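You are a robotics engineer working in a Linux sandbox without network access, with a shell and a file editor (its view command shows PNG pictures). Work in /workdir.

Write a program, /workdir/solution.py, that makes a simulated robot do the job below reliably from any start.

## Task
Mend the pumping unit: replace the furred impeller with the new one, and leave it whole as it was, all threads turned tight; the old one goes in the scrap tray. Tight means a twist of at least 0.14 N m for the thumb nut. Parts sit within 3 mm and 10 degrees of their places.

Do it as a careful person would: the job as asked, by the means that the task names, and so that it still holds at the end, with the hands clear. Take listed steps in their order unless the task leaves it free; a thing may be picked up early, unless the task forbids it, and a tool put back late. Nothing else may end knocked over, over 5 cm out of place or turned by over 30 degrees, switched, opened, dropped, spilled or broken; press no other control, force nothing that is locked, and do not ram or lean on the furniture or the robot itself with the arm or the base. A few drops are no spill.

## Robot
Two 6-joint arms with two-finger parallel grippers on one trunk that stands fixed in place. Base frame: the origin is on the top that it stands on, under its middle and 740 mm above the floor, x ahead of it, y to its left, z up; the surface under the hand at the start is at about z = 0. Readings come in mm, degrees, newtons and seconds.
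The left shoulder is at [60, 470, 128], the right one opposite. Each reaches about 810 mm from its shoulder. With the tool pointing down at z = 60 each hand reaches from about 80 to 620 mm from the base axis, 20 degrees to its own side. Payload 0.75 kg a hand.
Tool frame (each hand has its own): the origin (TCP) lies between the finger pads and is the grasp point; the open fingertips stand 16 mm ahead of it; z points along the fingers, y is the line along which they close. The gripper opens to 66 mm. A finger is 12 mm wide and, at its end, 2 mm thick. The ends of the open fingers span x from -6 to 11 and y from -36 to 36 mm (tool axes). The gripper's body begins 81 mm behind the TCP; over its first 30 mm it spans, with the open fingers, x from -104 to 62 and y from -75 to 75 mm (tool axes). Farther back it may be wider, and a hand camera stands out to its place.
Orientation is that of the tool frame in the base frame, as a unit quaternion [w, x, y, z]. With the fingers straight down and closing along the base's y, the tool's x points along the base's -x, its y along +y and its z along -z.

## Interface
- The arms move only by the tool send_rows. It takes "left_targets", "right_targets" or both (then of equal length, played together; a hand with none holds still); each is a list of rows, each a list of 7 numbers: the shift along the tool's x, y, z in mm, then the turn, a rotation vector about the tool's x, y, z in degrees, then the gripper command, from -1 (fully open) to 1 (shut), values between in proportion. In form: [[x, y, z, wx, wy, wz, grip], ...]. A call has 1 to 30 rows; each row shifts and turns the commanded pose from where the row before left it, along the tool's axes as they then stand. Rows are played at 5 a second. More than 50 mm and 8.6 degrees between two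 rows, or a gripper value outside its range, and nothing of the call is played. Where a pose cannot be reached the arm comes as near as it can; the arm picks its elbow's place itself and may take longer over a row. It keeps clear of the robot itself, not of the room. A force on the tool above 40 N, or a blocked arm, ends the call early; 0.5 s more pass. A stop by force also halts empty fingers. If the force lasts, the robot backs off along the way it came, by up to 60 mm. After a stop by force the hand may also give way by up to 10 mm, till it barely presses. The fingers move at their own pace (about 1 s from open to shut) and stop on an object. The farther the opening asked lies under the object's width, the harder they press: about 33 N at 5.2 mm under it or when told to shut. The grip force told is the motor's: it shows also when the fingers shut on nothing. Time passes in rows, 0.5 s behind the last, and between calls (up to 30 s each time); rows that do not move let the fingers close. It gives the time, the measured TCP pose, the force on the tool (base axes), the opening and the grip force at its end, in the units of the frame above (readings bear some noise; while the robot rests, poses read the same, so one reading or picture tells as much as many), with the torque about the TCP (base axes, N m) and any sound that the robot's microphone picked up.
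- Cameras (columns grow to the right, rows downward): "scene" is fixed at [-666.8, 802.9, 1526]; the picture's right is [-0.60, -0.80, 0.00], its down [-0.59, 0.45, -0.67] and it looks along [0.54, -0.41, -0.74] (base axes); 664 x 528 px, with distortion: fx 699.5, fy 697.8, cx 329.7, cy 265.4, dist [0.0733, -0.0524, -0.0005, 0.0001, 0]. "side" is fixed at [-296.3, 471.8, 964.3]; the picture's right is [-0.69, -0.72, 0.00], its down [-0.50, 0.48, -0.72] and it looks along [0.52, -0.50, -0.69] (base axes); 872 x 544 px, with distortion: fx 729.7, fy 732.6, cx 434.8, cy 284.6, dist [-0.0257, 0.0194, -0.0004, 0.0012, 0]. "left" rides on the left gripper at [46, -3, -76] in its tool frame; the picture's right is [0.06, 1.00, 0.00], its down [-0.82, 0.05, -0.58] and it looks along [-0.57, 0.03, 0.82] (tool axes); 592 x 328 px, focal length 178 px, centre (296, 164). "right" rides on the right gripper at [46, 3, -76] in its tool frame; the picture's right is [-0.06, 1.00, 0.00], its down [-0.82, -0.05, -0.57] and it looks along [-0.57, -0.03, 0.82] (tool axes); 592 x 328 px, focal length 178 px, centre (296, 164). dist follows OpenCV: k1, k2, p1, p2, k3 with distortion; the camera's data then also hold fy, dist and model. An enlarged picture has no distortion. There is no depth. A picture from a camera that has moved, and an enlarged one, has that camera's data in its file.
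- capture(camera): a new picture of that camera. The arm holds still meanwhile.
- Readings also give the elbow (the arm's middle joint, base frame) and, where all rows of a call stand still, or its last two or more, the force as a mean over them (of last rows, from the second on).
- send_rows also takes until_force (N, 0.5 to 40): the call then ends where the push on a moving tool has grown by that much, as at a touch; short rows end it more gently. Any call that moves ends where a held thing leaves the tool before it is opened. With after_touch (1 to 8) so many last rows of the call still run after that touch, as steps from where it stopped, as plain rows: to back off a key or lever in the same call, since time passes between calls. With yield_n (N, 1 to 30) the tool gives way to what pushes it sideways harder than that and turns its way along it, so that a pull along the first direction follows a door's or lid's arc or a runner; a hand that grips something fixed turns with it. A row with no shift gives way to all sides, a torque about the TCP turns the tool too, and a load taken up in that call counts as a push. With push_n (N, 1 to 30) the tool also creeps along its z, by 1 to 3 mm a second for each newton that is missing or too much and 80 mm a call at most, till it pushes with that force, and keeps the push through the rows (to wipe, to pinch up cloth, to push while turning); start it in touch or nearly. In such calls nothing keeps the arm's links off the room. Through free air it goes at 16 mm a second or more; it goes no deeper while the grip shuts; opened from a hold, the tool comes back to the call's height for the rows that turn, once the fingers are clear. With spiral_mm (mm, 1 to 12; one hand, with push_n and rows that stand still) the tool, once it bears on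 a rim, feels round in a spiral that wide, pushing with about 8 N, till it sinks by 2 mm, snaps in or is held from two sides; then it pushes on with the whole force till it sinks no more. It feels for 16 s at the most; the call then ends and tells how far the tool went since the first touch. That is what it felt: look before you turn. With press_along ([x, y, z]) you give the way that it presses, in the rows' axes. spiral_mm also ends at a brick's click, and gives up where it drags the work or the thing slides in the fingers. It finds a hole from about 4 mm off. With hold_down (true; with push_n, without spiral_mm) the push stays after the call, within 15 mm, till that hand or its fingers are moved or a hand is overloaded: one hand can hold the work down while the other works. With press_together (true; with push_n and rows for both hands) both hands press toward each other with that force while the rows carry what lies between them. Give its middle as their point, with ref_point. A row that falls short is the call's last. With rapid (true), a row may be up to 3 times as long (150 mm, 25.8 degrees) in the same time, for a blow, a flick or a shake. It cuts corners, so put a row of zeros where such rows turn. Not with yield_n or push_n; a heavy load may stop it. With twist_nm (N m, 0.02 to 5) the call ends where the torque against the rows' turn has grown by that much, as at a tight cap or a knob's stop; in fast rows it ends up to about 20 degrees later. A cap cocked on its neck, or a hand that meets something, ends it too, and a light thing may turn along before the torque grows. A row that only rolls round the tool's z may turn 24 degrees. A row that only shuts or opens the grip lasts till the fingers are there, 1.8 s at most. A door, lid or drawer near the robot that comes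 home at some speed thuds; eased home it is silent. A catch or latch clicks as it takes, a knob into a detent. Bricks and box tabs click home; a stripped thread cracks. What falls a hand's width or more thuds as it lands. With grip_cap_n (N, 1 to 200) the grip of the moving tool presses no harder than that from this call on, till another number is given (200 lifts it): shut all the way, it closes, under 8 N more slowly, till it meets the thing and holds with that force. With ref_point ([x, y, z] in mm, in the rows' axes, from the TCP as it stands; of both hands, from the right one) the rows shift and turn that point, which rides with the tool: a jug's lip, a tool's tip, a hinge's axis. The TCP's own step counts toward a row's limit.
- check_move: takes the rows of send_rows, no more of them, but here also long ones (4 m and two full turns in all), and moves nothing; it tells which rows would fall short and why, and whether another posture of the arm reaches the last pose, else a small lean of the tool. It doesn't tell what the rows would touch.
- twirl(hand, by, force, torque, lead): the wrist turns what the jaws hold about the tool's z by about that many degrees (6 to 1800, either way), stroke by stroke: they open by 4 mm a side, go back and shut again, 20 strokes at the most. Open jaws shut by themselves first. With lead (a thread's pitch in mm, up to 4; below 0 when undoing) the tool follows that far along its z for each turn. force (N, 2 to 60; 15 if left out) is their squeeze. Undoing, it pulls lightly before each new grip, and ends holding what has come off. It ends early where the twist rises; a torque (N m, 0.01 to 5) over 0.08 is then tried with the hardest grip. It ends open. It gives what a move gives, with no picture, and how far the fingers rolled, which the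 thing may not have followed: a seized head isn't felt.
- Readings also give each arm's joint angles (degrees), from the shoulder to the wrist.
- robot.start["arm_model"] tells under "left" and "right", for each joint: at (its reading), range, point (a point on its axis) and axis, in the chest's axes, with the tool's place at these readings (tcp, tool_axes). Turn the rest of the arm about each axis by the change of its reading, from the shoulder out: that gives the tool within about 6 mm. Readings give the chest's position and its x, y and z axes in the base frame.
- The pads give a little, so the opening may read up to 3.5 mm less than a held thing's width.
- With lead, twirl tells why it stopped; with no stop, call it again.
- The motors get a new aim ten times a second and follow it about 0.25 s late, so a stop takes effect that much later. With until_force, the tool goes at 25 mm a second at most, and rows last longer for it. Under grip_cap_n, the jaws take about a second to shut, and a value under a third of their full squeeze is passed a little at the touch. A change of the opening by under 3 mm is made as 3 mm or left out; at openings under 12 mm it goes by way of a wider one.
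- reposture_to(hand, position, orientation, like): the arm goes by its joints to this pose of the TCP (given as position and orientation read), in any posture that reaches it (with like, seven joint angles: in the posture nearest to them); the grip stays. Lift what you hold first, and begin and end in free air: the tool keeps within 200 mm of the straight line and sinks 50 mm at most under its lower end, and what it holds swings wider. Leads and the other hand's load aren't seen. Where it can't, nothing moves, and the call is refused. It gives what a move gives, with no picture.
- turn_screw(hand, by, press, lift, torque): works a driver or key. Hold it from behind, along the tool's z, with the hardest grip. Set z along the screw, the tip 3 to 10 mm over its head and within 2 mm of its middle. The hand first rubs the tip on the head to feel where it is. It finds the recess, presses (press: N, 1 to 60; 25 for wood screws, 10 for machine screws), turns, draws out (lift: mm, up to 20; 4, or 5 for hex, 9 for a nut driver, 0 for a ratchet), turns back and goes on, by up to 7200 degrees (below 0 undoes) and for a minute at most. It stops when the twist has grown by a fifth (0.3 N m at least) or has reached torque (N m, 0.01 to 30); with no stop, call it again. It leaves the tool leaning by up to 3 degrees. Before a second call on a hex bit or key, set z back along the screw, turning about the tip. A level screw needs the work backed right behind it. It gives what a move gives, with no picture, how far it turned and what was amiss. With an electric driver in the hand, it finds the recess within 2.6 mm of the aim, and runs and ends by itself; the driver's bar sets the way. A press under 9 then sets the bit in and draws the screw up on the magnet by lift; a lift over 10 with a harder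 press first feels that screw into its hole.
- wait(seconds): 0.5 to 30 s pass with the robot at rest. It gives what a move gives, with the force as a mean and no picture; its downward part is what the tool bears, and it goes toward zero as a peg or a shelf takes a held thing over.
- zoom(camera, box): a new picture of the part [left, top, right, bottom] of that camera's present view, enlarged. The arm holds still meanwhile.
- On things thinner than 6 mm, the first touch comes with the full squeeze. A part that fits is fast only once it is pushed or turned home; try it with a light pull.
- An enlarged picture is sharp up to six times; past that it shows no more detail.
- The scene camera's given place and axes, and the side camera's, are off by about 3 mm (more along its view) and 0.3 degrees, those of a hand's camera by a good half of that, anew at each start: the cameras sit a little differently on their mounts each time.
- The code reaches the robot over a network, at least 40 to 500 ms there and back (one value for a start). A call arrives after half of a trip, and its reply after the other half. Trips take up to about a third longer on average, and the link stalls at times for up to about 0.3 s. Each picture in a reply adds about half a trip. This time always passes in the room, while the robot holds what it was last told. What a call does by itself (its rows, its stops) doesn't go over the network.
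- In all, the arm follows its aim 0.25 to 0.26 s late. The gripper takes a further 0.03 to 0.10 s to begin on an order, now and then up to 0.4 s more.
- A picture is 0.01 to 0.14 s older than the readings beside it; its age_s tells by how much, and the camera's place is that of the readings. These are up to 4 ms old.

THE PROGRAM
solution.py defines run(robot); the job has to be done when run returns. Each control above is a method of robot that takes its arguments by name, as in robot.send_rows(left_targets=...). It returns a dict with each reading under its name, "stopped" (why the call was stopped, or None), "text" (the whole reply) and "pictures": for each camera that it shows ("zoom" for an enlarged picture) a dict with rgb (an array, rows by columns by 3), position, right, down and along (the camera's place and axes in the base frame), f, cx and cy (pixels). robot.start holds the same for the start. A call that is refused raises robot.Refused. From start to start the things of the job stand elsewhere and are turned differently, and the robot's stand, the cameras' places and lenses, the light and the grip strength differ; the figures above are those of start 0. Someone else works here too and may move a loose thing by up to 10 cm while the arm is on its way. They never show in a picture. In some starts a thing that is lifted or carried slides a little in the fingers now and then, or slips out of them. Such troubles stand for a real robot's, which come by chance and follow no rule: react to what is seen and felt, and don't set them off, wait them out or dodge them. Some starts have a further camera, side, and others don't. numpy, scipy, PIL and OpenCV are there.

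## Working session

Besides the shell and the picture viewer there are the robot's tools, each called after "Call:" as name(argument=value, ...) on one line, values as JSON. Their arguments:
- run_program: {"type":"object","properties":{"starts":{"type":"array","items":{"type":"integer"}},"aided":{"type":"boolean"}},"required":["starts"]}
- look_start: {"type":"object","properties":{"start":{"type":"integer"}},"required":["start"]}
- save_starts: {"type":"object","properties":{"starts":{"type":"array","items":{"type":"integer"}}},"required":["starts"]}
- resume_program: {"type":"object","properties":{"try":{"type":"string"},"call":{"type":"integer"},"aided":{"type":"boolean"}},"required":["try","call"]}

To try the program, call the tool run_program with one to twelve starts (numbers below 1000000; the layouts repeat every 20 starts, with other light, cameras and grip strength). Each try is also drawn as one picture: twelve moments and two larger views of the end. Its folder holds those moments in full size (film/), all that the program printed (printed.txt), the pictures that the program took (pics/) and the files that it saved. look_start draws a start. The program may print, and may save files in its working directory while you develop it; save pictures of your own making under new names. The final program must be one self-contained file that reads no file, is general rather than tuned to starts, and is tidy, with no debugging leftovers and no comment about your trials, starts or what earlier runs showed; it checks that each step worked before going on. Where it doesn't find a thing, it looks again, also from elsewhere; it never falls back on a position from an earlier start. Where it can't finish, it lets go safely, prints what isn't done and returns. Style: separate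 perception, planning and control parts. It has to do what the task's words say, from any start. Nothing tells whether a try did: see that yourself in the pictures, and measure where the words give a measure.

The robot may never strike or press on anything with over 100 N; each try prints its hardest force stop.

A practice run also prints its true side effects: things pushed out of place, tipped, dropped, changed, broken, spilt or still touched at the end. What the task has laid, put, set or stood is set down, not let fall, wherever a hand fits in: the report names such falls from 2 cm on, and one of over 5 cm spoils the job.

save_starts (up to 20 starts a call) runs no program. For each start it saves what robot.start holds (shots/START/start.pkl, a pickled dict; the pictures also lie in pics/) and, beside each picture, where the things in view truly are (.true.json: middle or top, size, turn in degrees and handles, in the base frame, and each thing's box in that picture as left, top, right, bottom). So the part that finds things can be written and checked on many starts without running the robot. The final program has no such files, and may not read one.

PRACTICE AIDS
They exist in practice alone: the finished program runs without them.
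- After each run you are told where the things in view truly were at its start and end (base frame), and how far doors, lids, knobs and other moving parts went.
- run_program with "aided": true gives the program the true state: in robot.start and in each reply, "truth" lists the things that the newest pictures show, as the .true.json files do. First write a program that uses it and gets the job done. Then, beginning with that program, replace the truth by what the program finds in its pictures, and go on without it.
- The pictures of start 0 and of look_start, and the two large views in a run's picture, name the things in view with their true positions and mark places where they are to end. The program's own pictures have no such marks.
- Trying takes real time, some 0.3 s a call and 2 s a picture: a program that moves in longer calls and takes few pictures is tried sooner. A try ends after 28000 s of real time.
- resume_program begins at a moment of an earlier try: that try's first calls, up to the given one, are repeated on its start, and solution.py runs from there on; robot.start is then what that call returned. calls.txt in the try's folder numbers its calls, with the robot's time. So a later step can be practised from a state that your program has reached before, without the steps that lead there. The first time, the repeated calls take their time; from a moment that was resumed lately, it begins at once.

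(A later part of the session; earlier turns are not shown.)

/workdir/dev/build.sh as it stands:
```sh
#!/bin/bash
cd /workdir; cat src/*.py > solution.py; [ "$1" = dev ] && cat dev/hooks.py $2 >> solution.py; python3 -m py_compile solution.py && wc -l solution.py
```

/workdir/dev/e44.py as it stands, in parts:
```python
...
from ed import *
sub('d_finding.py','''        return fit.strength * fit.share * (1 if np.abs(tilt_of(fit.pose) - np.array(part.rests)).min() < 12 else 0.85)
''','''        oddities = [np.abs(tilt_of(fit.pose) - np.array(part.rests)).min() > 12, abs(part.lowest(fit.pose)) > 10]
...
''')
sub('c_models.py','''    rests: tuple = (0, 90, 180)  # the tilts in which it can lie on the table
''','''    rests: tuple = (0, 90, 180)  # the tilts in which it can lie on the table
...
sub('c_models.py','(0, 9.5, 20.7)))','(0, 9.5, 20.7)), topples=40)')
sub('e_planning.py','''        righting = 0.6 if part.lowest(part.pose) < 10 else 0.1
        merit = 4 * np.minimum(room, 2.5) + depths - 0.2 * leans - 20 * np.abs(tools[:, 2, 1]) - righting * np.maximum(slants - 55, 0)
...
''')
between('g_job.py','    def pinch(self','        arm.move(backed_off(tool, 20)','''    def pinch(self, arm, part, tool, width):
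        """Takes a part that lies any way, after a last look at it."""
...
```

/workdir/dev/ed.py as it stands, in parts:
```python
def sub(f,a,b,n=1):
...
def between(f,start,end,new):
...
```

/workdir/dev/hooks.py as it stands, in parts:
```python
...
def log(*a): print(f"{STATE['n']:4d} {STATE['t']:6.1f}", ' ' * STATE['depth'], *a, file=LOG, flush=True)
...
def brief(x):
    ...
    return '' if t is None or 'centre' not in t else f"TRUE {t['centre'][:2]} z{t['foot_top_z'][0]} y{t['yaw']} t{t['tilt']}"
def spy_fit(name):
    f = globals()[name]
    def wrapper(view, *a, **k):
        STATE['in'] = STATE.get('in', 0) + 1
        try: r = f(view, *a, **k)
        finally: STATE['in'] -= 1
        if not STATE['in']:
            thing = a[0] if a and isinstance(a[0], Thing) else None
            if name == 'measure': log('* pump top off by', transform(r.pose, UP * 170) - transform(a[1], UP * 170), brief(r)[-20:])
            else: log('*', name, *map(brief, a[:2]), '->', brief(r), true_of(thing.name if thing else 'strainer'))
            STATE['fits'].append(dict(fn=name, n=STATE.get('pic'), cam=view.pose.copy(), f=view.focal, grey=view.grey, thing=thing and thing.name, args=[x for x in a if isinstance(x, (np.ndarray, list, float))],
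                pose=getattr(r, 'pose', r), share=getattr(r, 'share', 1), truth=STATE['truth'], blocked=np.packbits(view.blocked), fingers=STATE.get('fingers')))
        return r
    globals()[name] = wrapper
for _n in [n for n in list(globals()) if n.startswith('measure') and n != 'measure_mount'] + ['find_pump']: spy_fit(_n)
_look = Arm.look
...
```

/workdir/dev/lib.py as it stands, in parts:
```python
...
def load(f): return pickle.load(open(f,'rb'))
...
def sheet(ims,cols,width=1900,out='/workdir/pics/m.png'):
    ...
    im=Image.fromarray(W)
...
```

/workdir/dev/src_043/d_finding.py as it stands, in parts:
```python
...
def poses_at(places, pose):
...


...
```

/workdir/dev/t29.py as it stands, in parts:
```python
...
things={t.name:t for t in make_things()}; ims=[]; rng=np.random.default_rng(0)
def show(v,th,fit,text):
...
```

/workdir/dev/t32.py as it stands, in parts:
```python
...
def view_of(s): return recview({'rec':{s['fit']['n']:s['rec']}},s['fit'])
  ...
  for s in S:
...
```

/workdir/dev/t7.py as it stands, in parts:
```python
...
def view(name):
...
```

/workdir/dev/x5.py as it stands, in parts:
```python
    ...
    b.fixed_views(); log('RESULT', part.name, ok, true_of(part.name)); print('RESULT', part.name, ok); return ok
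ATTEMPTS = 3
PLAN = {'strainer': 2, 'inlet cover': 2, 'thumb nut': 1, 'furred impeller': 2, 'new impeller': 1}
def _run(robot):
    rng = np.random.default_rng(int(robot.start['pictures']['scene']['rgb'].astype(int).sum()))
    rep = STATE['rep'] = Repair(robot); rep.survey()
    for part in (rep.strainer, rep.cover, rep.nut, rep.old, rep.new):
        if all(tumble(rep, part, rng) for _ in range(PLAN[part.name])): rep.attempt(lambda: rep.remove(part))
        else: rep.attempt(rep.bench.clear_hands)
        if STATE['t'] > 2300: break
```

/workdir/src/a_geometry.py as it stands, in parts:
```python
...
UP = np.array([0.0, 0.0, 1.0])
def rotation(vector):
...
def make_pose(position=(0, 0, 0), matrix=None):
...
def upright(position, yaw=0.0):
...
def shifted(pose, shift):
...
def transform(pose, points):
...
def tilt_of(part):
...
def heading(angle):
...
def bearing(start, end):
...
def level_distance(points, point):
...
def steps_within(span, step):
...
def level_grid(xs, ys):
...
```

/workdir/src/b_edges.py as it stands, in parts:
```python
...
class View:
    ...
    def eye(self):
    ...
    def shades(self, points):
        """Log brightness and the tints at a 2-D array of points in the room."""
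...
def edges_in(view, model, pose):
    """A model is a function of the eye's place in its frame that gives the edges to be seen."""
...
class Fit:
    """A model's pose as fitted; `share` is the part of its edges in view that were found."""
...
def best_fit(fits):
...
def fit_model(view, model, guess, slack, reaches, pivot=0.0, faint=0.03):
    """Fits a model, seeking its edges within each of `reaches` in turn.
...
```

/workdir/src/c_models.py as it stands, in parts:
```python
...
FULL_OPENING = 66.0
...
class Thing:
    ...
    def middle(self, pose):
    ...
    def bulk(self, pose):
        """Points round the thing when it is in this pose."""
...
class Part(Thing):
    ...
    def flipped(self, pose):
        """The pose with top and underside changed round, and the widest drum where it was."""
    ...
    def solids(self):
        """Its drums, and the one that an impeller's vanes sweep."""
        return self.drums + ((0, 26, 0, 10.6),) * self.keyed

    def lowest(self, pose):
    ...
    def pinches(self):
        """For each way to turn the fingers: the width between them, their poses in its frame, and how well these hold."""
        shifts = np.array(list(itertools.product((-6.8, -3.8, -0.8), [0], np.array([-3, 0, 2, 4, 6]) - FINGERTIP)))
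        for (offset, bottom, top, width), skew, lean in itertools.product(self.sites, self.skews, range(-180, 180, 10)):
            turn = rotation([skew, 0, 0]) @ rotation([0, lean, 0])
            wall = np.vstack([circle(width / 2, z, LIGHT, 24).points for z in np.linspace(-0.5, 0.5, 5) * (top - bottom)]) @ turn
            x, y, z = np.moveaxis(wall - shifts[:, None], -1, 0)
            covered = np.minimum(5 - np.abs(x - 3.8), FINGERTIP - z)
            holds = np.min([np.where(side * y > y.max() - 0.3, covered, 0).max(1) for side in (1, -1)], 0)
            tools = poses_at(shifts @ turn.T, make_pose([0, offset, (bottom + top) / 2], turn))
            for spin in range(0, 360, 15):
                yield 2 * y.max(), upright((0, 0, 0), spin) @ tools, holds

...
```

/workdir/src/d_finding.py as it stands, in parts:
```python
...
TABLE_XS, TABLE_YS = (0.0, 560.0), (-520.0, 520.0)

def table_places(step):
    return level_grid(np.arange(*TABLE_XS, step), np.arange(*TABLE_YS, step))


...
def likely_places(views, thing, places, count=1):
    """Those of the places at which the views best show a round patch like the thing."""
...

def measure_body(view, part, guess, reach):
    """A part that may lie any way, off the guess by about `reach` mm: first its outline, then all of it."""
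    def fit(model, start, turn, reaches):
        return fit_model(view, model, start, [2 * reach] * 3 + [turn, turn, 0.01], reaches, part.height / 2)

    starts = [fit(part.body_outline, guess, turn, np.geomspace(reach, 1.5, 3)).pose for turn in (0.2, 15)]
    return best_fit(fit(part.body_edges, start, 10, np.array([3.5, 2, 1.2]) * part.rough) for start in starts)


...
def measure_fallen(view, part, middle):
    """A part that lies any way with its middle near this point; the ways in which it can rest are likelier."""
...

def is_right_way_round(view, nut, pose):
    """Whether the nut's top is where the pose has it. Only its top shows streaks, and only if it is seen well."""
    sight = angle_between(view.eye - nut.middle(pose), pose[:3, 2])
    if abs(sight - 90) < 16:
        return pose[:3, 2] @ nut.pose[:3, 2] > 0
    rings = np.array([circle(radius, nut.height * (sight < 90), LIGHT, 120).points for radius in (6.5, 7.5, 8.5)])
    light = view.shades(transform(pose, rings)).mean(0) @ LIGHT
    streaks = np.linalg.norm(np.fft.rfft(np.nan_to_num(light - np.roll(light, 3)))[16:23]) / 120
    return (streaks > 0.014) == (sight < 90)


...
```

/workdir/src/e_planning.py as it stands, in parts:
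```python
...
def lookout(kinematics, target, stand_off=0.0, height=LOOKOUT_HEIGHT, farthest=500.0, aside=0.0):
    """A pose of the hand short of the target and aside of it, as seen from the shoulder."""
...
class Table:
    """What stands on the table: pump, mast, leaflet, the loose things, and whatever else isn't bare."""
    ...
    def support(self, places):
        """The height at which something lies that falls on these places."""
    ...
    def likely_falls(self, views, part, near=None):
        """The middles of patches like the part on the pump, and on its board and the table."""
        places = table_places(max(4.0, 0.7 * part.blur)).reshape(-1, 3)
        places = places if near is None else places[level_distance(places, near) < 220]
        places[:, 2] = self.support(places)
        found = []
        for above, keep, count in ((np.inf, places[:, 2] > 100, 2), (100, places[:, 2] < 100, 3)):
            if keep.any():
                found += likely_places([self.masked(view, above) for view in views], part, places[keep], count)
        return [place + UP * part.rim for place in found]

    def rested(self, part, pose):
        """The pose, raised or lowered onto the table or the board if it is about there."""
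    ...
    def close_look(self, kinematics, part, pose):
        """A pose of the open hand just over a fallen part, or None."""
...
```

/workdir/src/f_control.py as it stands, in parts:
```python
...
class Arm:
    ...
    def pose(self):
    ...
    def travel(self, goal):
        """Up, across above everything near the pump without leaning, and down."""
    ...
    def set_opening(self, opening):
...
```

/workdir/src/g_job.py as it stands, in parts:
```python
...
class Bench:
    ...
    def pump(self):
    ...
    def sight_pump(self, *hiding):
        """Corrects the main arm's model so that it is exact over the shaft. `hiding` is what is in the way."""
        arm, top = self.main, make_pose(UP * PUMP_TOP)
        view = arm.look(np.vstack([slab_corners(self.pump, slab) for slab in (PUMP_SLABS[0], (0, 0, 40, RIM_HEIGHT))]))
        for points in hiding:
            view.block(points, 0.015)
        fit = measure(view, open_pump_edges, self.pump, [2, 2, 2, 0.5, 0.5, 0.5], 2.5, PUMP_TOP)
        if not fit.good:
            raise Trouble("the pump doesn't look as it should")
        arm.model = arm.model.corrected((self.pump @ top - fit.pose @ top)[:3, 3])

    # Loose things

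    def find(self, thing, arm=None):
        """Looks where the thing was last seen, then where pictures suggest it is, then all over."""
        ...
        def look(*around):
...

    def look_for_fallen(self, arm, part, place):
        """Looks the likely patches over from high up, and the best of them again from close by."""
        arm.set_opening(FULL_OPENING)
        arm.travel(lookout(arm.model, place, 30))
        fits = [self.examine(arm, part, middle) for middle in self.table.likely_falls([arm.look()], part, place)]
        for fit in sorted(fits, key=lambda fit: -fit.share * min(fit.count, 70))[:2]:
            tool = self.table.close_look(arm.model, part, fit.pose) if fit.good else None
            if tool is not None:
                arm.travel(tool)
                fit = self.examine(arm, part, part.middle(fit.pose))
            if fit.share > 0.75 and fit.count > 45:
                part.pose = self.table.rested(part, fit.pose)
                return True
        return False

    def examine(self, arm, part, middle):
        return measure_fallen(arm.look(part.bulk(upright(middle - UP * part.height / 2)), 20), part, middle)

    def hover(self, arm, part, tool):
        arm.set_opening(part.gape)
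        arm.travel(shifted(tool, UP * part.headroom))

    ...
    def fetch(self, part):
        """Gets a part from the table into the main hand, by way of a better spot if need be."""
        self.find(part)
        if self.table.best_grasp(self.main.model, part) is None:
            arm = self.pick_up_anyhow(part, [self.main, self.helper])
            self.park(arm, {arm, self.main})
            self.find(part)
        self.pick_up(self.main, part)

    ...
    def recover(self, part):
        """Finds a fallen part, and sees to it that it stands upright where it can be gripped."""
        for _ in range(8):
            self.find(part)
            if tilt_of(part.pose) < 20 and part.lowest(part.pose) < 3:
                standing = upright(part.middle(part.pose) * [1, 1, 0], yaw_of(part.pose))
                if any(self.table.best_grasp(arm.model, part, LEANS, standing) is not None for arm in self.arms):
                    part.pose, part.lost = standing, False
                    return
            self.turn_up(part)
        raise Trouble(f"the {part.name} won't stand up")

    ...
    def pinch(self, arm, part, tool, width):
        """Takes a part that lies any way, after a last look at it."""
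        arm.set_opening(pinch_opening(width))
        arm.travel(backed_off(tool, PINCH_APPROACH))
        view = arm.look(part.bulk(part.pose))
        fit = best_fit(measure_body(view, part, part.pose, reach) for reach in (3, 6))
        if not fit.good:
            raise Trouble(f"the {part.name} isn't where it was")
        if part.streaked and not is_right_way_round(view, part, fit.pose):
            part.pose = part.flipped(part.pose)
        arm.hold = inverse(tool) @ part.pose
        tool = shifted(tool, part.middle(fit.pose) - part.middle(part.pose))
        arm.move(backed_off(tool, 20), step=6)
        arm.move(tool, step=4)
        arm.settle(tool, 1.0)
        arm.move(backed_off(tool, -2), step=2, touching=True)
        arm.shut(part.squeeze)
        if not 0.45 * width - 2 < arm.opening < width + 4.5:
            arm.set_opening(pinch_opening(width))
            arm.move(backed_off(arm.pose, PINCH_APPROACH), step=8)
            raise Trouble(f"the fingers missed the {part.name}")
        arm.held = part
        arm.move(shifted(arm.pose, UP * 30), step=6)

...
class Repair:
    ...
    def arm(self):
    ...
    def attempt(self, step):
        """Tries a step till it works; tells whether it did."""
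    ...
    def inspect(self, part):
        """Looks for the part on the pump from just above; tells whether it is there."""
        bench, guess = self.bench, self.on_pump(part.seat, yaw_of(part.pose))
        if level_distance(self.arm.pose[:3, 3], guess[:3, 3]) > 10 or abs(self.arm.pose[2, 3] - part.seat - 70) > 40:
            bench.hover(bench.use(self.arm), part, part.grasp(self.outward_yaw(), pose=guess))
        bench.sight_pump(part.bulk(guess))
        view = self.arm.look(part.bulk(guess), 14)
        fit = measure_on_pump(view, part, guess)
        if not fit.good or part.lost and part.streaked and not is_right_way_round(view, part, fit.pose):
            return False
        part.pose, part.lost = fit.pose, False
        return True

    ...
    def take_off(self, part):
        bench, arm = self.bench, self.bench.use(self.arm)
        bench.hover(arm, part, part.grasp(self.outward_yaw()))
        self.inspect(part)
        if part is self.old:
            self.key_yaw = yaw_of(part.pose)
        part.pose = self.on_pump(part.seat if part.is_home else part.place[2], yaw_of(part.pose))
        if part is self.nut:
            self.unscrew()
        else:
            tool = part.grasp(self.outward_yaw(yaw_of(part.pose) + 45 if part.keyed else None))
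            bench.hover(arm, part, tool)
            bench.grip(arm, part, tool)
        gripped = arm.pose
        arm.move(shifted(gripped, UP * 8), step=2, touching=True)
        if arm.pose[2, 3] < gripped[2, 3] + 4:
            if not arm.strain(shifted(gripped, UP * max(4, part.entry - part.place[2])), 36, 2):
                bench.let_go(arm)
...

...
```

```bash
cd /workdir && cat > /tmp/e3.py <<'E'
import sys; sys.path.insert(0,'dev')
from ed import *
sub('c_models.py','            for spin in range(0, 360, 15):\n                yield 2 * y.max()','            for spin in np.arange(0, 360, 15) + bearing((0, 0), self.pose[2]):\n                yield 2 * y.max()')
sub('c_models.py','((0, 26, 0, 10.6),) * self.keyed','((0, 26, 0, 9.6),) * self.keyed')
between('g_job.py','    def look_for_fallen(','    def hover(','''    def look_for_fallen(self, arm, part, place):
        """Looks the likely patches over from high up, and the best of them again from close by."""
        arm.set_opening(FULL_OPENING)
        arm.travel(lookout(arm.model, place, 30))
        fits = [self.examine(arm, part, middle) for middle in self.table.likely_falls([arm.look()], part, place)]
        for fit in sorted((fit for fit in fits if fit.good), key=lambda fit: -fit.share * min(fit.strength, 70))[:2]:
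            tool = self.table.close_look(arm.model, part, fit.pose)
            if tool is not None:
                arm.travel(tool)
                fit = self.examine(arm, part, part.middle(fit.pose))
            if fit.share > 0.72 and fit.count > 45 and fit.strength > 0.65 * fit.count:
                part.pose = self.table.rested(part, fit.pose)
                return True
        return False

    def examine(self, arm, part, middle):
        fit = measure_fallen(arm.look(part.bulk(upright(middle - UP * part.height / 2)), 20), part, middle)
        sunk = part.lowest(fit.pose) < self.table.support(part.middle(fit.pose)) - 24
        return Fit(fit.pose) if sunk else fit

''')
sub('g_job.py','''            self.find(part)
            if tilt_of(part.pose) < 20 and''','''            self.find(part)
            if tilt_of(part.pose) < 6 and level_distance(part.place, self.pump[:3, 3]) < 4:
                part.lost = False
                return
            if tilt_of(part.pose) < 20 and''')
sub('g_job.py','"""Finds a fallen part, and sees to it that it stands upright where it can be gripped."""','"""Finds a fallen part, and sees to it that it stands upright, on the shaft or where it can be gripped."""')
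sub('g_job.py','''        if not fit.good or part.lost and part.streaked and not is_right_way_round(view, part, fit.pose):
            return False
''','''        if not fit.good:
            return False
        if part.lost and (fit.share < 0.7 or part.streaked and not is_right_way_round(view, part, fit.pose)):
            return False
''')
sub('g_job.py','        if part is self.old:\n','        if part is self.old and self.key_yaw is None:\n')
sub('d_finding.py','''def table_places(step):
    return level_grid(np.arange(*TABLE_XS, step), np.arange(*TABLE_YS, step))
''','''def table_places(step, margin=0.0):
    return level_grid(*(np.arange(low - margin, high + margin, step) for low, high in (TABLE_XS, TABLE_YS)))
''')
sub('e_planning.py','''        places = table_places(max(4.0, 0.7 * part.blur)).reshape(-1, 3)
        places = places if near''','''        places = table_places(max(4.0, 0.7 * part.blur), margin=100).reshape(-1, 3)
        places = places if near''')
E
python3 /tmp/e3.py; cat > dev/t39.py <<'E'
import sys; sys.path.insert(0,'dev')
from t32 import *
S=load('dev/set2.pkl'); seen=set(); half=int(sys.argv[1]); T=Table(np.eye(4),[]); k=0; P={}
for s in S:
    f=s['fit']; t=s['true']; th=things[f['thing']]; mid=f['args'][0]
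    if t is None or th.name=='strainer': continue
    real=level_distance(mid,np.array(t['centre']))<25+th.radius/2; dist=np.linalg.norm(f['cam'][:3,3]-mid)
    key=(s['run'],f['thing'],t['tilt'] if real else tuple(np.round(mid/80)),real,dist<220)
    if key in seen or not real and f['share']<.7: continue
    seen.add(key); k+=1
    if k%2!=half: continue
    if s['run'] not in P: P[s['run']]=list(load(f"runs/{s['run']}/rec.pkl")['snaps'].values())[0]['table'][0]
    T.pump=P[s['run']]; v=view_of(s); t0=time.process_time(); fit=measure_fallen(v,th,mid); sunk=th.lowest(fit.pose)-T.support(th.middle(fit.pose))
    print(th.name[:5],'real ' if real else 'FALSE',s['run'][9:],f['n'],'d%.0f'%dist,'tilt %.0f (%d)'%(tilt_of(fit.pose),t['tilt']),'off %.0f'%level_distance(th.middle(fit.pose),np.array(t['centre'])),'%.2f/%d'%(fit.share,fit.count),'str %.2f'%(fit.strength/max(fit.count,1)),'sunk %.0f'%sunk,flush=True)
E
python3 dev/t39.py 0 > /tmp/a.txt & python3 dev/t39.py 1 > /tmp/b.txt; wait; sort /tmp/a.txt /tmp/b.txt | grep -v 'FALSE.* 0\.[0-5][0-9]/'; echo; sort /tmp/a.txt /tmp/b.txt | grep -c 'FALSE.* 0\.[0-5][0-9]/'
```

```text
furre real  1 534 d379 tilt 2 (0) off 9 0.98/59 str 0.99 sunk 0
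furre real  1 539 d167 tilt 0 (0) off 6 0.94/102 str 0.98 sunk -0
furre real  10 417 d234 tilt 59 (60) off 16 0.92/117 str 0.95 sunk -10
furre real  10 420 d173 tilt 59 (60) off 16 0.89/114 str 0.96 sunk -10
furre real  10 451 d391 tilt 27 (28) off 17 0.98/133 str 0.99 sunk -3
furre real  10 456 d171 tilt 28 (28) off 16 0.96/103 str 0.99 sunk 1
furre real  23 167 d382 tilt 0 (0) off 3 0.97/102 str 0.99 sunk -3
furre real  23 172 d170 tilt 0 (0) off 5 0.93/100 str 0.99 sunk -0
furre real  27 195 d388 tilt 1 (0) off 7 0.96/104 str 1.00 sunk 1
furre real  27 198 d171 tilt 1 (0) off 7 0.96/103 str 0.99 sunk 2
furre real  5 424 d233 tilt 48 (80) off 6 0.77/101 str 0.79 sunk -36
furre real  5 429 d213 tilt 45 (80) off 4 0.70/92 str 0.84 sunk -34
furre real  5 476 d237 tilt 45 (79) off 12 0.78/99 str 0.79 sunk -7
furre real  5 480 d173 tilt 60 (79) off 11 0.76/95 str 0.85 sunk -7
furre real  8 413 d238 tilt 39 (106) off 14 0.62/81 str 0.77 sunk -9
inlet FALSE 1 223 d182 tilt 140 (21) off 416 0.70/169 str 0.57 sunk -5
inlet FALSE 10 243 d185 tilt 148 (180) off 165 0.60/148 str 0.87 sunk -27
inlet FALSE 2 334 d186 tilt 136 (180) off 207 0.67/163 str 0.90 sunk -27
inlet FALSE 5 211 d231 tilt 130 (0) off 285 0.72/174 str 0.83 sunk -16
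inlet FALSE 5 237 d188 tilt 128 (0) off 288 0.69/170 str 0.86 sunk -32
inlet FALSE 6 175 d187 tilt 120 (180) off 275 0.71/173 str 0.75 sunk -19
inlet FALSE 6 189 d224 tilt 146 (180) off 291 0.71/175 str 0.68 sunk -51
inlet FALSE 6 193 d460 tilt 178 (180) off 326 0.66/169 str 0.53 sunk 7
inlet FALSE 6 198 d186 tilt 120 (180) off 318 0.76/183 str 0.67 sunk 1
inlet FALSE 6 212 d188 tilt 122 (180) off 294 0.66/159 str 0.69 sunk 60
inlet FALSE 8 219 d240 tilt 124 (180) off 975 0.70/181 str 0.88 sunk -32
inlet real  1 207 d235 tilt 20 (21) off 8 0.96/152 str 0.90 sunk 5
inlet real  1 213 d184 tilt 122 (21) off 24 0.59/136 str 0.81 sunk -13
inlet real  1 315 d375 tilt 1 (0) off 9 0.86/146 str 0.94 sunk -1
inlet real  1 320 d183 tilt 1 (0) off 7 0.87/148 str 0.93 sunk -0
inlet real  10 235 d381 tilt 155 (180) off 8 0.56/137 str 0.93 sunk -12
inlet real  10 240 d186 tilt 138 (180) off 11 0.65/155 str 0.90 sunk -18
inlet real  2 301 d380 tilt 6 (180) off 6 0.65/111 str 0.89 sunk -7
inlet real  2 305 d186 tilt 137 (180) off 7 0.63/154 str 0.87 sunk -10
inlet real  3 239 d420 tilt 122 (180) off 23 0.82/215 str 0.87 sunk 12
inlet real  3 244 d186 tilt 180 (180) off 9 0.95/214 str 0.97 sunk 0
inlet real  6 173 d440 tilt 143 (180) off 47 0.41/81 str 0.66 sunk -5
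new i FALSE 5 521 d170 tilt 128 (135) off 369 0.71/65 str 0.86 sunk -7
new i real  1 603 d414 tilt 180 (180) off 9 0.97/76 str 0.98 sunk 0
new i real  1 629 d375 tilt 136 (135) off 10 0.96/91 str 1.00 sunk 2
new i real  1 632 d167 tilt 136 (135) off 8 0.99/91 str 1.00 sunk 1
new i real  1 658 d382 tilt 0 (0) off 10 0.96/104 str 0.97 sunk -0
new i real  1 661 d168 tilt 1 (0) off 7 0.96/103 str 0.97 sunk 0
new i real  5 530 d411 tilt 136 (135) off 10 0.99/93 str 0.97 sunk 1
new i real  5 533 d169 tilt 135 (135) off 8 0.97/89 str 0.98 sunk 2
new i real  5 558 d383 tilt 1 (0) off 8 0.94/102 str 0.97 sunk -0
new i real  5 563 d167 tilt 0 (0) off 6 0.96/103 str 0.95 sunk 2
thumb FALSE 2 576 d342 tilt 26 (90) off 276 0.76/97 str 0.87 sunk -7
thumb real  1 426 d227 tilt 90 (90) off 11 0.89/108 str 0.97 sunk -2
thumb real  1 432 d186 tilt 89 (90) off 10 0.87/104 str 0.99 sunk -2
thumb real  1 491 d376 tilt 11 (0) off 9 0.92/102 str 0.99 sunk -4
thumb real  1 496 d146 tilt 2 (0) off 4 0.90/113 str 0.97 sunk -8
thumb real  10 343 d236 tilt 174 (179) off 17 0.82/104 str 0.98 sunk -13
thumb real  10 349 d190 tilt 174 (179) off 17 0.83/100 str 0.98 sunk -12
thumb real  29 198 d380 tilt 89 (90) off 3 0.97/90 str 1.00 sunk 3
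thumb real  29 203 d153 tilt 90 (90) off 5 1.00/79 str 0.99 sunk 1
thumb real  29 237 d382 tilt 178 (180) off 6 0.87/110 str 0.95 sunk -14
thumb real  29 242 d152 tilt 176 (180) off 6 0.96/121 str 0.96 sunk -4
thumb real  29 355 d381 tilt 7 (0) off 5 0.89/102 str 1.00 sunk -5
thumb real  29 360 d154 tilt 2 (0) off 8 0.89/112 str 0.95 sunk -8
thumb real  3 536 d384 tilt 177 (180) off 7 0.92/119 str 0.99 sunk -5
thumb real  3 541 d149 tilt 177 (180) off 8 0.98/124 str 0.95 sunk -3
thumb real  5 318 d236 tilt 0 (24) off 26 0.00/0 str 0.00 sunk 3
thumb real  5 324 d189 tilt 11 (24) off 8 0.90/108 str 0.94 sunk -8
thumb real  6 341 d229 tilt 147 (151) off 5 0.93/123 str 0.93 sunk -10
thumb real  6 347 d191 tilt 147 (151) off 6 0.96/127 str 0.95 sunk -9
thumb real  8 341 d240 tilt 89 (90) off 3 0.97/109 str 0.99 sunk -5
thumb real  9 562 d238 tilt 126 (126) off 7 0.92/117 str 0.96 sunk -6

25
```

```bash
cd /workdir && cat > dev/t40.py <<'E'
import sys; sys.path.insert(0,'dev')
from t32 import *
S=load('dev/set2.pkl'); want=[('10',235),('10',240),('2',301),('2',305),('3',239),('1',213)]
for s in S:
    f=s['fit']
    if (s['run'][9:],f['n']) not in want: continue
    t=s['true']; th=things[f['thing']]; mid=f['args'][0]; v=view_of(s); t0=time.process_time(); fit=measure_fallen(v,th,mid)
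    c=np.array(t['centre'],float); g=make_pose(matrix=rotation([t['tilt'],0,0])); g=shifted(g,c-th.middle(g)); f2=best_fit(measure_body(v,th,g,r) for r in (4,7,14))
    print(s['run'],f['n'],mid,c,'tilt %.0f %.2f/%d'%(tilt_of(fit.pose),fit.share,fit.count),th.middle(fit.pose),'| from truth tilt %.0f %.2f/%d'%(tilt_of(f2.pose),f2.share,f2.count),th.middle(f2.pose),'%.0fs'%(time.process_time()-t0))
    ims+= [show(v,th,fit,f"{f['n']} {fit.share:.2f}"),show(v,th,f2,f"true {f2.share:.2f}")]
sheet(ims,6)
E
python3 dev/t40.py
```

```text
042_start1 213 [243.37 118.86 178.68] [243. 111. 179.] tilt 122 0.59/136 [256.19 130.74 167.67] | from truth tilt 11 0.67/112 [243.22 116.17 179.86] 10s
042_start10 235 [ 77. 187.   7.] [ 82. 199.  12.] tilt 155 0.56/137 [ 80.21 190.99   7.68] | from truth tilt 166 0.49/111 [ 81.01 190.67  -0.31] 10s
042_start10 240 [ 80.32 189.69   2.13] [ 82. 199.  12.] tilt 138 0.65/155 [ 80.88 188.37   4.69] | from truth tilt 160 0.56/128 [ 81.79 190.09  -1.34] 10s
042_start2 301 [259. 257.   7.] [268. 251.  12.] tilt 6 0.65/111 [267.36 257.38   8.46] | from truth tilt 157 0.58/150 [263.38 256.29  16.47] 5s
042_start2 305 [263.75 258.7    5.81] [268. 251.  12.] tilt 137 0.63/154 [263.05 255.97  12.99] | from truth tilt 155 0.67/167 [262.77 255.36  16.7 ] 5s
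042_start3 239 [119. -37.   7.] [124. -40.  12.] tilt 122 0.82/215 [122.5  -17.41  40.46] | from truth tilt 155 0.68/174 [124.92 -35.35  16.78] 5s
```

View /workdir/pics/m.png

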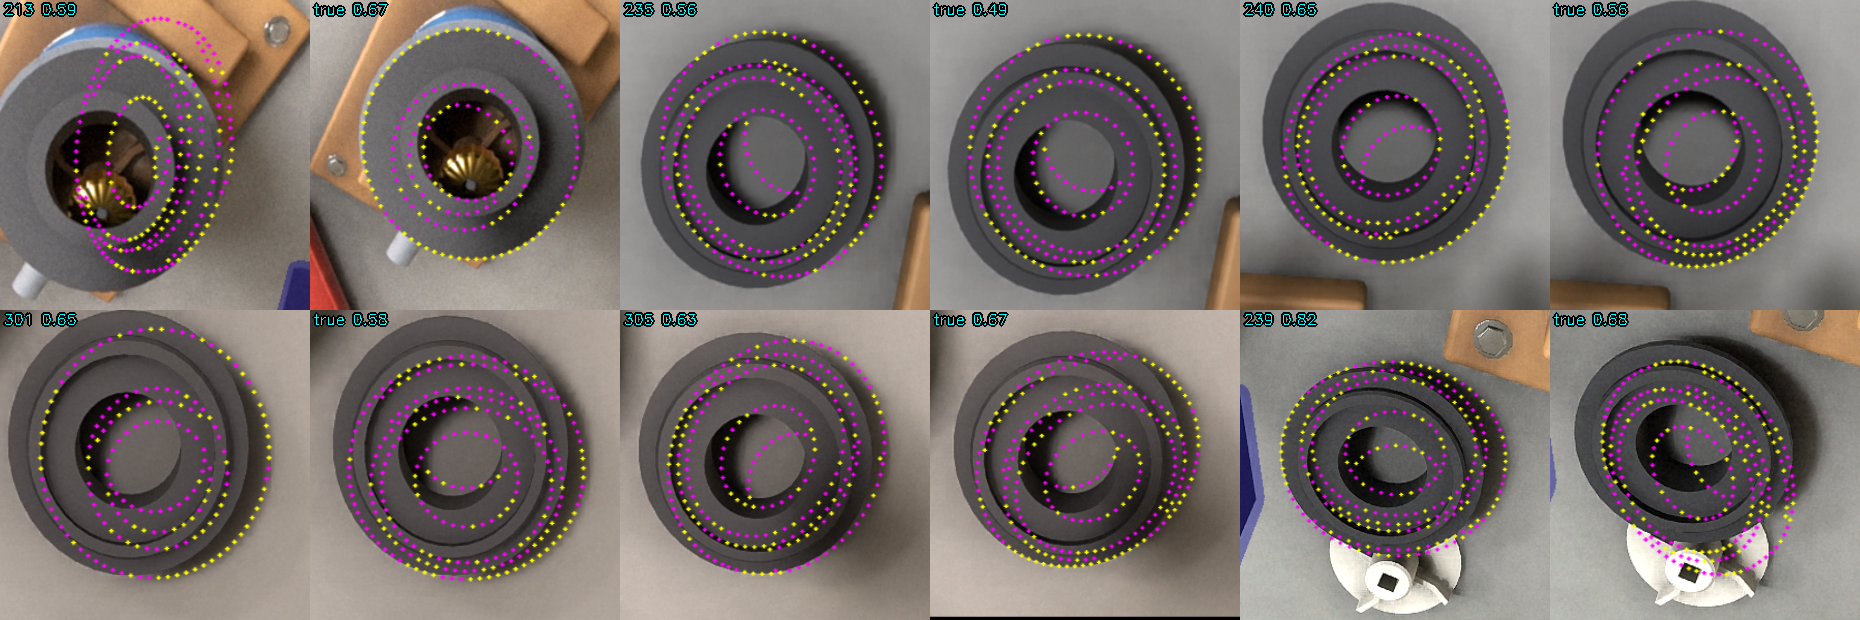

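```bash
cd /workdir && cat > /tmp/e4.py <<'E'
import sys; sys.path.insert(0,'dev')
from ed import *
between('d_finding.py','def measure_body(','def is_right_way_round','''def fit_body(view, part, guess, reach):
    """A part that may lie any way, and whose edges are all near those of the guess."""
    return fit_model(view, part.body_edges, guess, [2 * reach] * 3 + [10, 10, 0.01], np.array([3.5, 2, 1.2]) * part.rough, part.height / 2)


def measure_body(view, part, guess, reach):
    """The same, off the guess by about `reach` mm: first its outline, then all of it."""
    outlines = [fit_model(view, part.body_outline, guess, [2 * reach] * 3 + [turn, turn, 0.01], np.geomspace(reach, 1.5, 3), part.height / 2)
                for turn in (0.2, 15)]
    return best_fit(fit_body(view, part, outline.pose, reach) for outline in outlines)


def tinted_share(view, part, points):
    """How many of a 2-D array of points show the part's tint."""
    return np.mean(np.linalg.norm(view.shades(points)[..., 1:3] - part.tint, axis=-1) < 0.22)


def measure_fallen(view, part, guess):
    """A part that lies any way near the guess; the ways in which it can rest are likelier."""
    def merit(fit):
        inside = 0.75 * edges_in(view, part.body_outline, fit.pose).points + 0.25 * UP * part.height / 2
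        if not fit.count or tinted_share(view, part, transform(fit.pose, inside[None])) < 0.35:
            return 0.0
        oddities = [np.abs(tilt_of(fit.pose) - np.array(part.rests)).min() > 12, abs(part.lowest(fit.pose)) > 10]
        return fit.strength * fit.share * 0.88 ** sum(oddities)

    def placed(turn):
        return make_pose(middle - turn @ UP * part.height / 2, turn)

    middle = part.middle(guess)
    nearby = middle + level_grid(steps_within(16, 2), steps_within(16, 2))
    if tinted_share(view, part, nearby) < 0.05:
        return Fit(guess)
    middle = next((place + UP * part.rim for place in likely_places([view], part, nearby - UP * part.rim)), middle)
    shifts = level_grid(*[np.arange(-2, 3) * part.radius / 7] * 2)
    starts = [pose for start in (guess, placed(np.eye(3)), placed(rotation([180, 0, 0]))) for pose in poses_at(shifts, start)]
    fits = [fit_body(view, part, start, part.radius / 7) for start in starts]
    turns = [rotation(tilt * heading(way)) for tilt in range(0, 181, 30)
             for way in np.linspace(0, 360, 1 + int(11 * np.sin(np.radians(tilt))), endpoint=False)]
    for reach in (part.radius / 2.5, part.radius / 5):
        fits += [measure_body(view, part, placed(turn), reach) for turn in turns]
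        fits = sorted(fits, key=merit, reverse=True)[:3]
        middle = part.middle(fits[0].pose)
    fit = max(fits + [measure_body(view, part, part.flipped(fit.pose), part.radius / 8) for fit in fits], key=merit)
    if part.streaked and not is_right_way_round(view, part, fit.pose):
        fit.pose = part.flipped(fit.pose)
    return fit if merit(fit) else Fit(guess)


''')
between('g_job.py','        fits = [self.examine(arm, part, middle) for','    def hover(','''        fits = [self.examine(arm, part, upright(middle - UP * part.height / 2))
                for middle in self.table.likely_falls([arm.look()], part, place)]
        for fit in sorted((fit for fit in fits if fit.good), key=lambda fit: -fit.share * min(fit.strength, 70))[:2]:
            tool = self.table.close_look(arm.model, part, fit.pose)
            if tool is not None:
                arm.travel(tool)
                fit = self.examine(arm, part, fit.pose)
            if fit.share > 0.77 and fit.count > 45 and fit.strength > 0.7 * fit.count:
                part.pose = self.table.rested(part, fit.pose)
                return True
        return False

    def examine(self, arm, part, guess):
        fit = measure_fallen(arm.look(part.bulk(guess), 20), part, guess)
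        sunk = part.lowest(fit.pose) < self.table.support(part.middle(fit.pose)) - 24
        return Fit(guess) if sunk else fit

''')
sub('dev/t39.py','fit=measure_fallen(v,th,mid)','fit=measure_fallen(v,th,upright(mid-UP*th.height/2))')
sub('dev/t40.py','fit=measure_fallen(v,th,mid)','fit=measure_fallen(v,th,upright(mid-UP*th.height/2))')
E
python3 /tmp/e4.py; python3 dev/t40.py | cut -c1-100,150-200
```

```text
042_start1 213 [243.37 118.86 178.68] [243. 111. 179.] tilt 20 0.93/155 [243.35 118.63 178.66] | fro1s
042_start10 235 [ 77. 187.   7.] [ 82. 199.  12.] tilt 180 0.87/196 [ 74.51 187.67   9.43] | from tr
042_start10 240 [ 80.32 189.69   2.13] [ 82. 199.  12.] tilt 179 1.00/228 [ 74.88 184.93  12.6 ] | f] 11s
042_start2 301 [259. 257.   7.] [268. 251.  12.] tilt 171 0.66/148 [261.47 258.7   17.07] | from tru
042_start2 305 [263.75 258.7    5.81] [268. 251.  12.] tilt 180 0.93/212 [257.22 253.55  12.83] | fr 9s
042_start3 239 [119. -37.   7.] [124. -40.  12.] tilt 176 0.87/196 [117.04 -29.94  10.04] | from tru
```

View /workdir/pics/m.png

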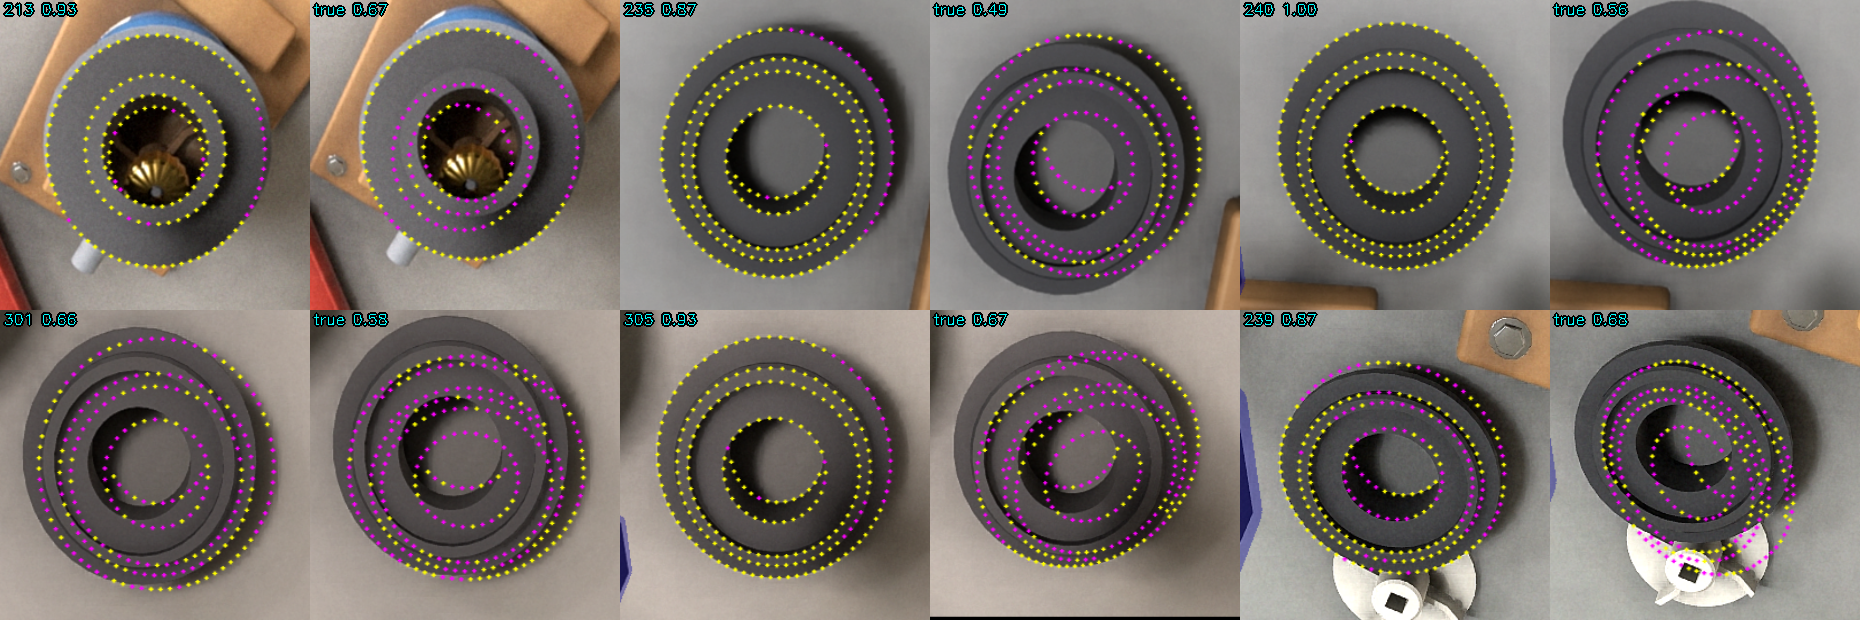

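```bash
cd /workdir && cat > /tmp/e5.py <<'E'
import sys; sys.path.insert(0,'dev')
from ed import *
sub('d_finding.py','''def tinted_share(''','''def fits_round(view, part, guess):
    """Fits from a grid of starts that are turned like the guess; the part's shadow misleads these less."""
    step = part.radius / 7
    return [fit_body(view, part, start, step) for start in poses_at(level_grid(*[np.arange(-2, 3) * step] * 2), guess)]


def tinted_share(''')
between('d_finding.py','    shifts = level_grid(*[np.arange(-2, 3) * part.radius','    turns = [rotation(tilt','''    fits = [fit for start in (guess, placed(np.eye(3)), placed(rotation([180, 0, 0]))) for fit in fits_round(view, part, start)]
''')
sub('g_job.py','fit = best_fit(measure_body(view, part, part.pose, reach) for reach in (3, 6))','fit = best_fit([*fits_round(view, part, part.pose), measure_body(view, part, part.pose, 6)])')
sub('dev/x5.py',"PLAN = {'strainer': 2, 'inlet cover': 2, 'thumb nut': 1, 'furred impeller': 2, 'new impeller': 1}","PLAN = {'strainer': 0, 'inlet cover': 1, 'thumb nut': 3, 'furred impeller': 1, 'new impeller': 1}")
sub('dev/x5.py',"        else: rep.attempt(rep.bench.clear_hands)\n","        else: break\n")
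sub('dev/x5.py',"ATTEMPTS = 3","ATTEMPTS = 2")
sub('dev/hooks.py',"if n.startswith('measure') and n != 'measure_mount']","if n.startswith('measure') and n not in ('measure_mount', 'measure_body')]")
sub('dev/hooks.py',"def spy_fit(name):","""_best_fit = best_fit
def best_fit(fits):
    r = _best_fit(fits)
    if sys._getframe(1).f_code.co_name == 'pinch': p = sys._getframe(1).f_locals['part']; log('* refit', brief(r), 'moved', p.middle(r.pose) - p.middle(p.pose))
    return r
def spy_fit(name):""")
E
python3 /tmp/e5.py; dev/build.sh dev dev/x5.py
```

```text
2243 solution.py
```

Call:
run_program(starts=[2,3,4,5,6,9], aided=true)

```text
start 2: the program ran to its end; ended at 1645 s after 537 calls; force stops 1, the hardest at 40 N; side effects: none; picture: runs/044_start2/film.png
truly, at the start (base frame, mm): new impeller middle [94.0, -108.0, 11.0], turned -62.0 degrees; inlet cover middle [200.0, 50.0, 166.0], turned -90.0 degrees; strainer middle [200.0, 50.0, 168.0], turned -90.0 degrees; scrap top [264.0, -276.0, 4.0], turned -60.0 degrees; scrap tray middle [264.0, -276.0, 13.0], turned -60.0 degrees; leaflet middle [516.0, 339.0, 133.0], turned -97.0 degrees
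truly, at the end (base frame, mm): new impeller middle [94.0, -108.0, 11.0], turned -62.0 degrees; thumb nut middle [206.0, 203.0, 10.0], turned -95.0 degrees; inlet cover middle [312.0, 173.0, 12.0], turned -59.0 degrees; strainer middle [155.0, 214.0, 34.0], turned -59.0 degrees; furred impeller middle [200.0, 50.0, 153.0], turned -90.0 degrees; scrap top [264.0, -276.0, 4.0], turned -60.0 degrees; leaflet middle [517.0, 339.0, 133.0], turned -97.0 degrees; scrap tray middle [264.0, -276.0, 13.0], turned -60.0 degrees
RESULT inlet cover True
RESULT thumb nut True
Trouble: the thumb nut is out of reach.
Trouble: the thumb nut is out of reach.
RESULT thumb nut False
calls 537 sim 1630.5 real 2228 cpu 715

start 3: the program ran to its end; ended at 1217 s after 489 calls; force stops 0; side effects: none; picture: runs/044_start3/film.png
truly, at the start (base frame, mm): new impeller middle [136.0, -87.0, 11.0], turned 81.0 degrees; inlet cover middle [200.0, 100.0, 166.0], turned -90.0 degrees; strainer middle [200.0, 100.0, 168.0], turned -90.0 degrees; scrap top [318.0, -160.0, 4.0], turned -65.0 degrees; leaflet middle [446.0, 476.0, 133.0], turned -101.0 degrees; scrap tray middle [318.0, -160.0, 13.0], turned -65.0 degrees
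truly, at the end (base frame, mm): new impeller middle [136.0, -87.0, 11.0], turned 81.0 degrees; thumb nut middle [217.0, 114.0, 155.0], turned 140.0 degrees; inlet cover middle [35.0, 178.0, 12.0], turned 57.0 degrees; strainer middle [248.0, 271.0, 34.0], turned -73.0 degrees; furred impeller middle [200.0, 100.0, 153.0], turned -90.0 degrees; scrap top [318.0, -160.0, 4.0], turned -65.0 degrees; scrap tray middle [318.0, -160.0, 13.0], turned -65.0 degrees; leaflet middle [446.0, 476.0, 133.0], turned -101.0 degrees
RESULT inlet cover True
RESULT thumb nut True
Trouble: the thumb nut is out of reach.
RESULT thumb nut True
Trouble: the thumb nut slipped out of the fingers.
Trouble: the thumb nut slipped out of the fingers.
RESULT thumb nut False
calls 489 sim 1216.8 real 1572 cpu 442

start 4: the program ran to its end; ended at 2483 s after 923 calls; force stops 0; side effects: cp furred was dropped, not set down; picture: runs/044_start4/film.png
truly, at the start (base frame, mm): new impeller middle [258.0, -75.0, 11.0], turned -55.0 degrees; inlet cover middle [200.0, 100.0, 166.0], turned -90.0 degrees; strainer middle [200.0, 100.0, 168.0], turned -90.0 degrees; scrap top [281.0, -236.0, 4.0], turned -83.0 degrees; leaflet middle [404.0, 398.0, 133.0], turned -88.0 degrees; scrap tray middle [281.0, -236.0, 13.0], turned -83.0 degrees
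truly, at the end (base frame, mm): new impeller middle [387.0, 95.0, 11.0], turned 161.0 degrees; thumb nut middle [74.0, 145.0, 7.0], turned -178.0 degrees; inlet cover middle [79.0, 241.0, 12.0], turned -95.0 degrees; strainer middle [233.0, 278.0, 34.0], turned -76.0 degrees; furred impeller middle [266.0, 608.0, 11.0], turned -140.0 degrees; scrap top [281.0, -239.0, 4.0], turned -81.0 degrees; leaflet middle [404.0, 398.0, 133.0], turned -88.0 degrees; scrap tray middle [281.0, -239.0, 13.0], turned -81.0 degrees
RESULT inlet cover True
RESULT thumb nut True
Trouble: the thumb nut is out of reach.
RESULT thumb nut True
RESULT thumb nut True
RESULT furred impeller True
Trouble: the new impeller isn't where it was.
RESULT new impeller True
calls 923 sim 2474.4 real 3077 cpu 968

start 5: the program ran to its end; ended at 836 s after 325 calls; force stops 0; side effects: none; picture: runs/044_start5/film.png
truly, at the start (base frame, mm): new impeller middle [286.0, 6.0, 11.0], turned 38.0 degrees; inlet cover middle [150.0, 50.0, 166.0], turned -90.0 degrees; strainer middle [150.0, 50.0, 168.0], turned -90.0 degrees; scrap top [69.0, -218.0, 4.0], turned -76.0 degrees; leaflet middle [453.0, 352.0, 133.0], turned -97.0 degrees; scrap tray middle [69.0, -218.0, 13.0], turned -76.0 degrees
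truly, at the end (base frame, mm): new impeller middle [286.0, 6.0, 11.0], turned 38.0 degrees; thumb nut middle [139.0, 34.0, 157.0], turned -9.0 degrees; inlet cover middle [277.0, 245.0, 12.0], turned 97.0 degrees; strainer middle [141.0, 235.0, 34.0], turned -68.0 degrees; furred impeller middle [150.0, 50.0, 153.0], turned -90.0 degrees; scrap top [69.0, -218.0, 4.0], turned -76.0 degrees; scrap tray middle [69.0, -218.0, 13.0], turned -76.0 degrees
RESULT inlet cover True
RESULT thumb nut True
Trouble: the thumb nut is out of reach.
Trouble: the thumb nut is out of reach.
RESULT thumb nut False
calls 325 sim 821.3 real 1217 cpu 344

start 6: the program ran to its end; ended at 735 s after 266 calls; force stops 0; side effects: none; picture: runs/044_start6/film.png
truly, at the start (base frame, mm): new impeller middle [183.0, 89.0, 11.0], turned 50.0 degrees; inlet cover middle [300.0, 100.0, 166.0], turned -90.0 degrees; strainer middle [300.0, 100.0, 168.0], turned -90.0 degrees; scrap top [313.0, -129.0, 4.0], turned -92.0 degrees; scrap tray middle [313.0, -129.0, 13.0], turned -92.0 degrees
truly, at the end (base frame, mm): new impeller middle [183.0, 89.0, 11.0], turned 50.0 degrees; thumb nut middle [313.0, 86.0, 155.0], turned -167.0 degrees; inlet cover middle [145.0, 141.0, 12.0], turned -88.0 degrees; strainer middle [244.0, 278.0, 34.0], turned -76.0 degrees; furred impeller middle [300.0, 100.0, 153.0], turned -90.0 degrees; scrap top [313.0, -129.0, 4.0], turned -92.0 degrees; scrap tray middle [313.0, -129.0, 13.0], turned -92.0 degrees
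RESULT inlet cover True
Trouble: the thumb nut is out of reach.
Trouble: the thumb nut is out of reach.
RESULT thumb nut False
calls 266 sim 706.9 real 940 cpu 205

start 9: the program ran to its end; ended at 1222 s after 450 calls; force stops 0; side effects: none; picture: runs/044_start9/film.png
truly, at the start (base frame, mm): new impeller middle [187.0, -16.0, 11.0], turned -19.0 degrees; inlet cover middle [300.0, 100.0, 166.0], turned -90.0 degrees; strainer middle [300.0, 100.0, 168.0], turned -90.0 degrees; scrap top [322.0, -190.0, 4.0], turned -61.0 degrees; leaflet middle [489.0, 454.0, 133.0], turned -95.0 degrees; scrap tray middle [322.0, -190.0, 13.0], turned -61.0 degrees
truly, at the end (base frame, mm): new impeller middle [187.0, -16.0, 11.0], turned -19.0 degrees; thumb nut middle [709.0, 383.0, 10.0], turned -128.0 degrees; inlet cover middle [156.0, 137.0, 12.0], turned -1.0 degrees; strainer middle [248.0, 276.0, 34.0], turned -75.0 degrees; furred impeller middle [300.0, 100.0, 152.0], turned -90.0 degrees; scrap top [322.0, -190.0, 4.0], turned -61.0 degrees; leaflet middle [489.0, 454.0, 133.0], turned -95.0 degrees; scrap tray middle [322.0, -190.0, 13.0], turned -61.0 degrees
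RESULT inlet cover True
Trouble: the thumb nut is nowhere to be seen.
Trouble: the thumb nut is nowhere to be seen.
RESULT thumb nut False
calls 450 sim 1218.8 real 1633 cpu 498
```

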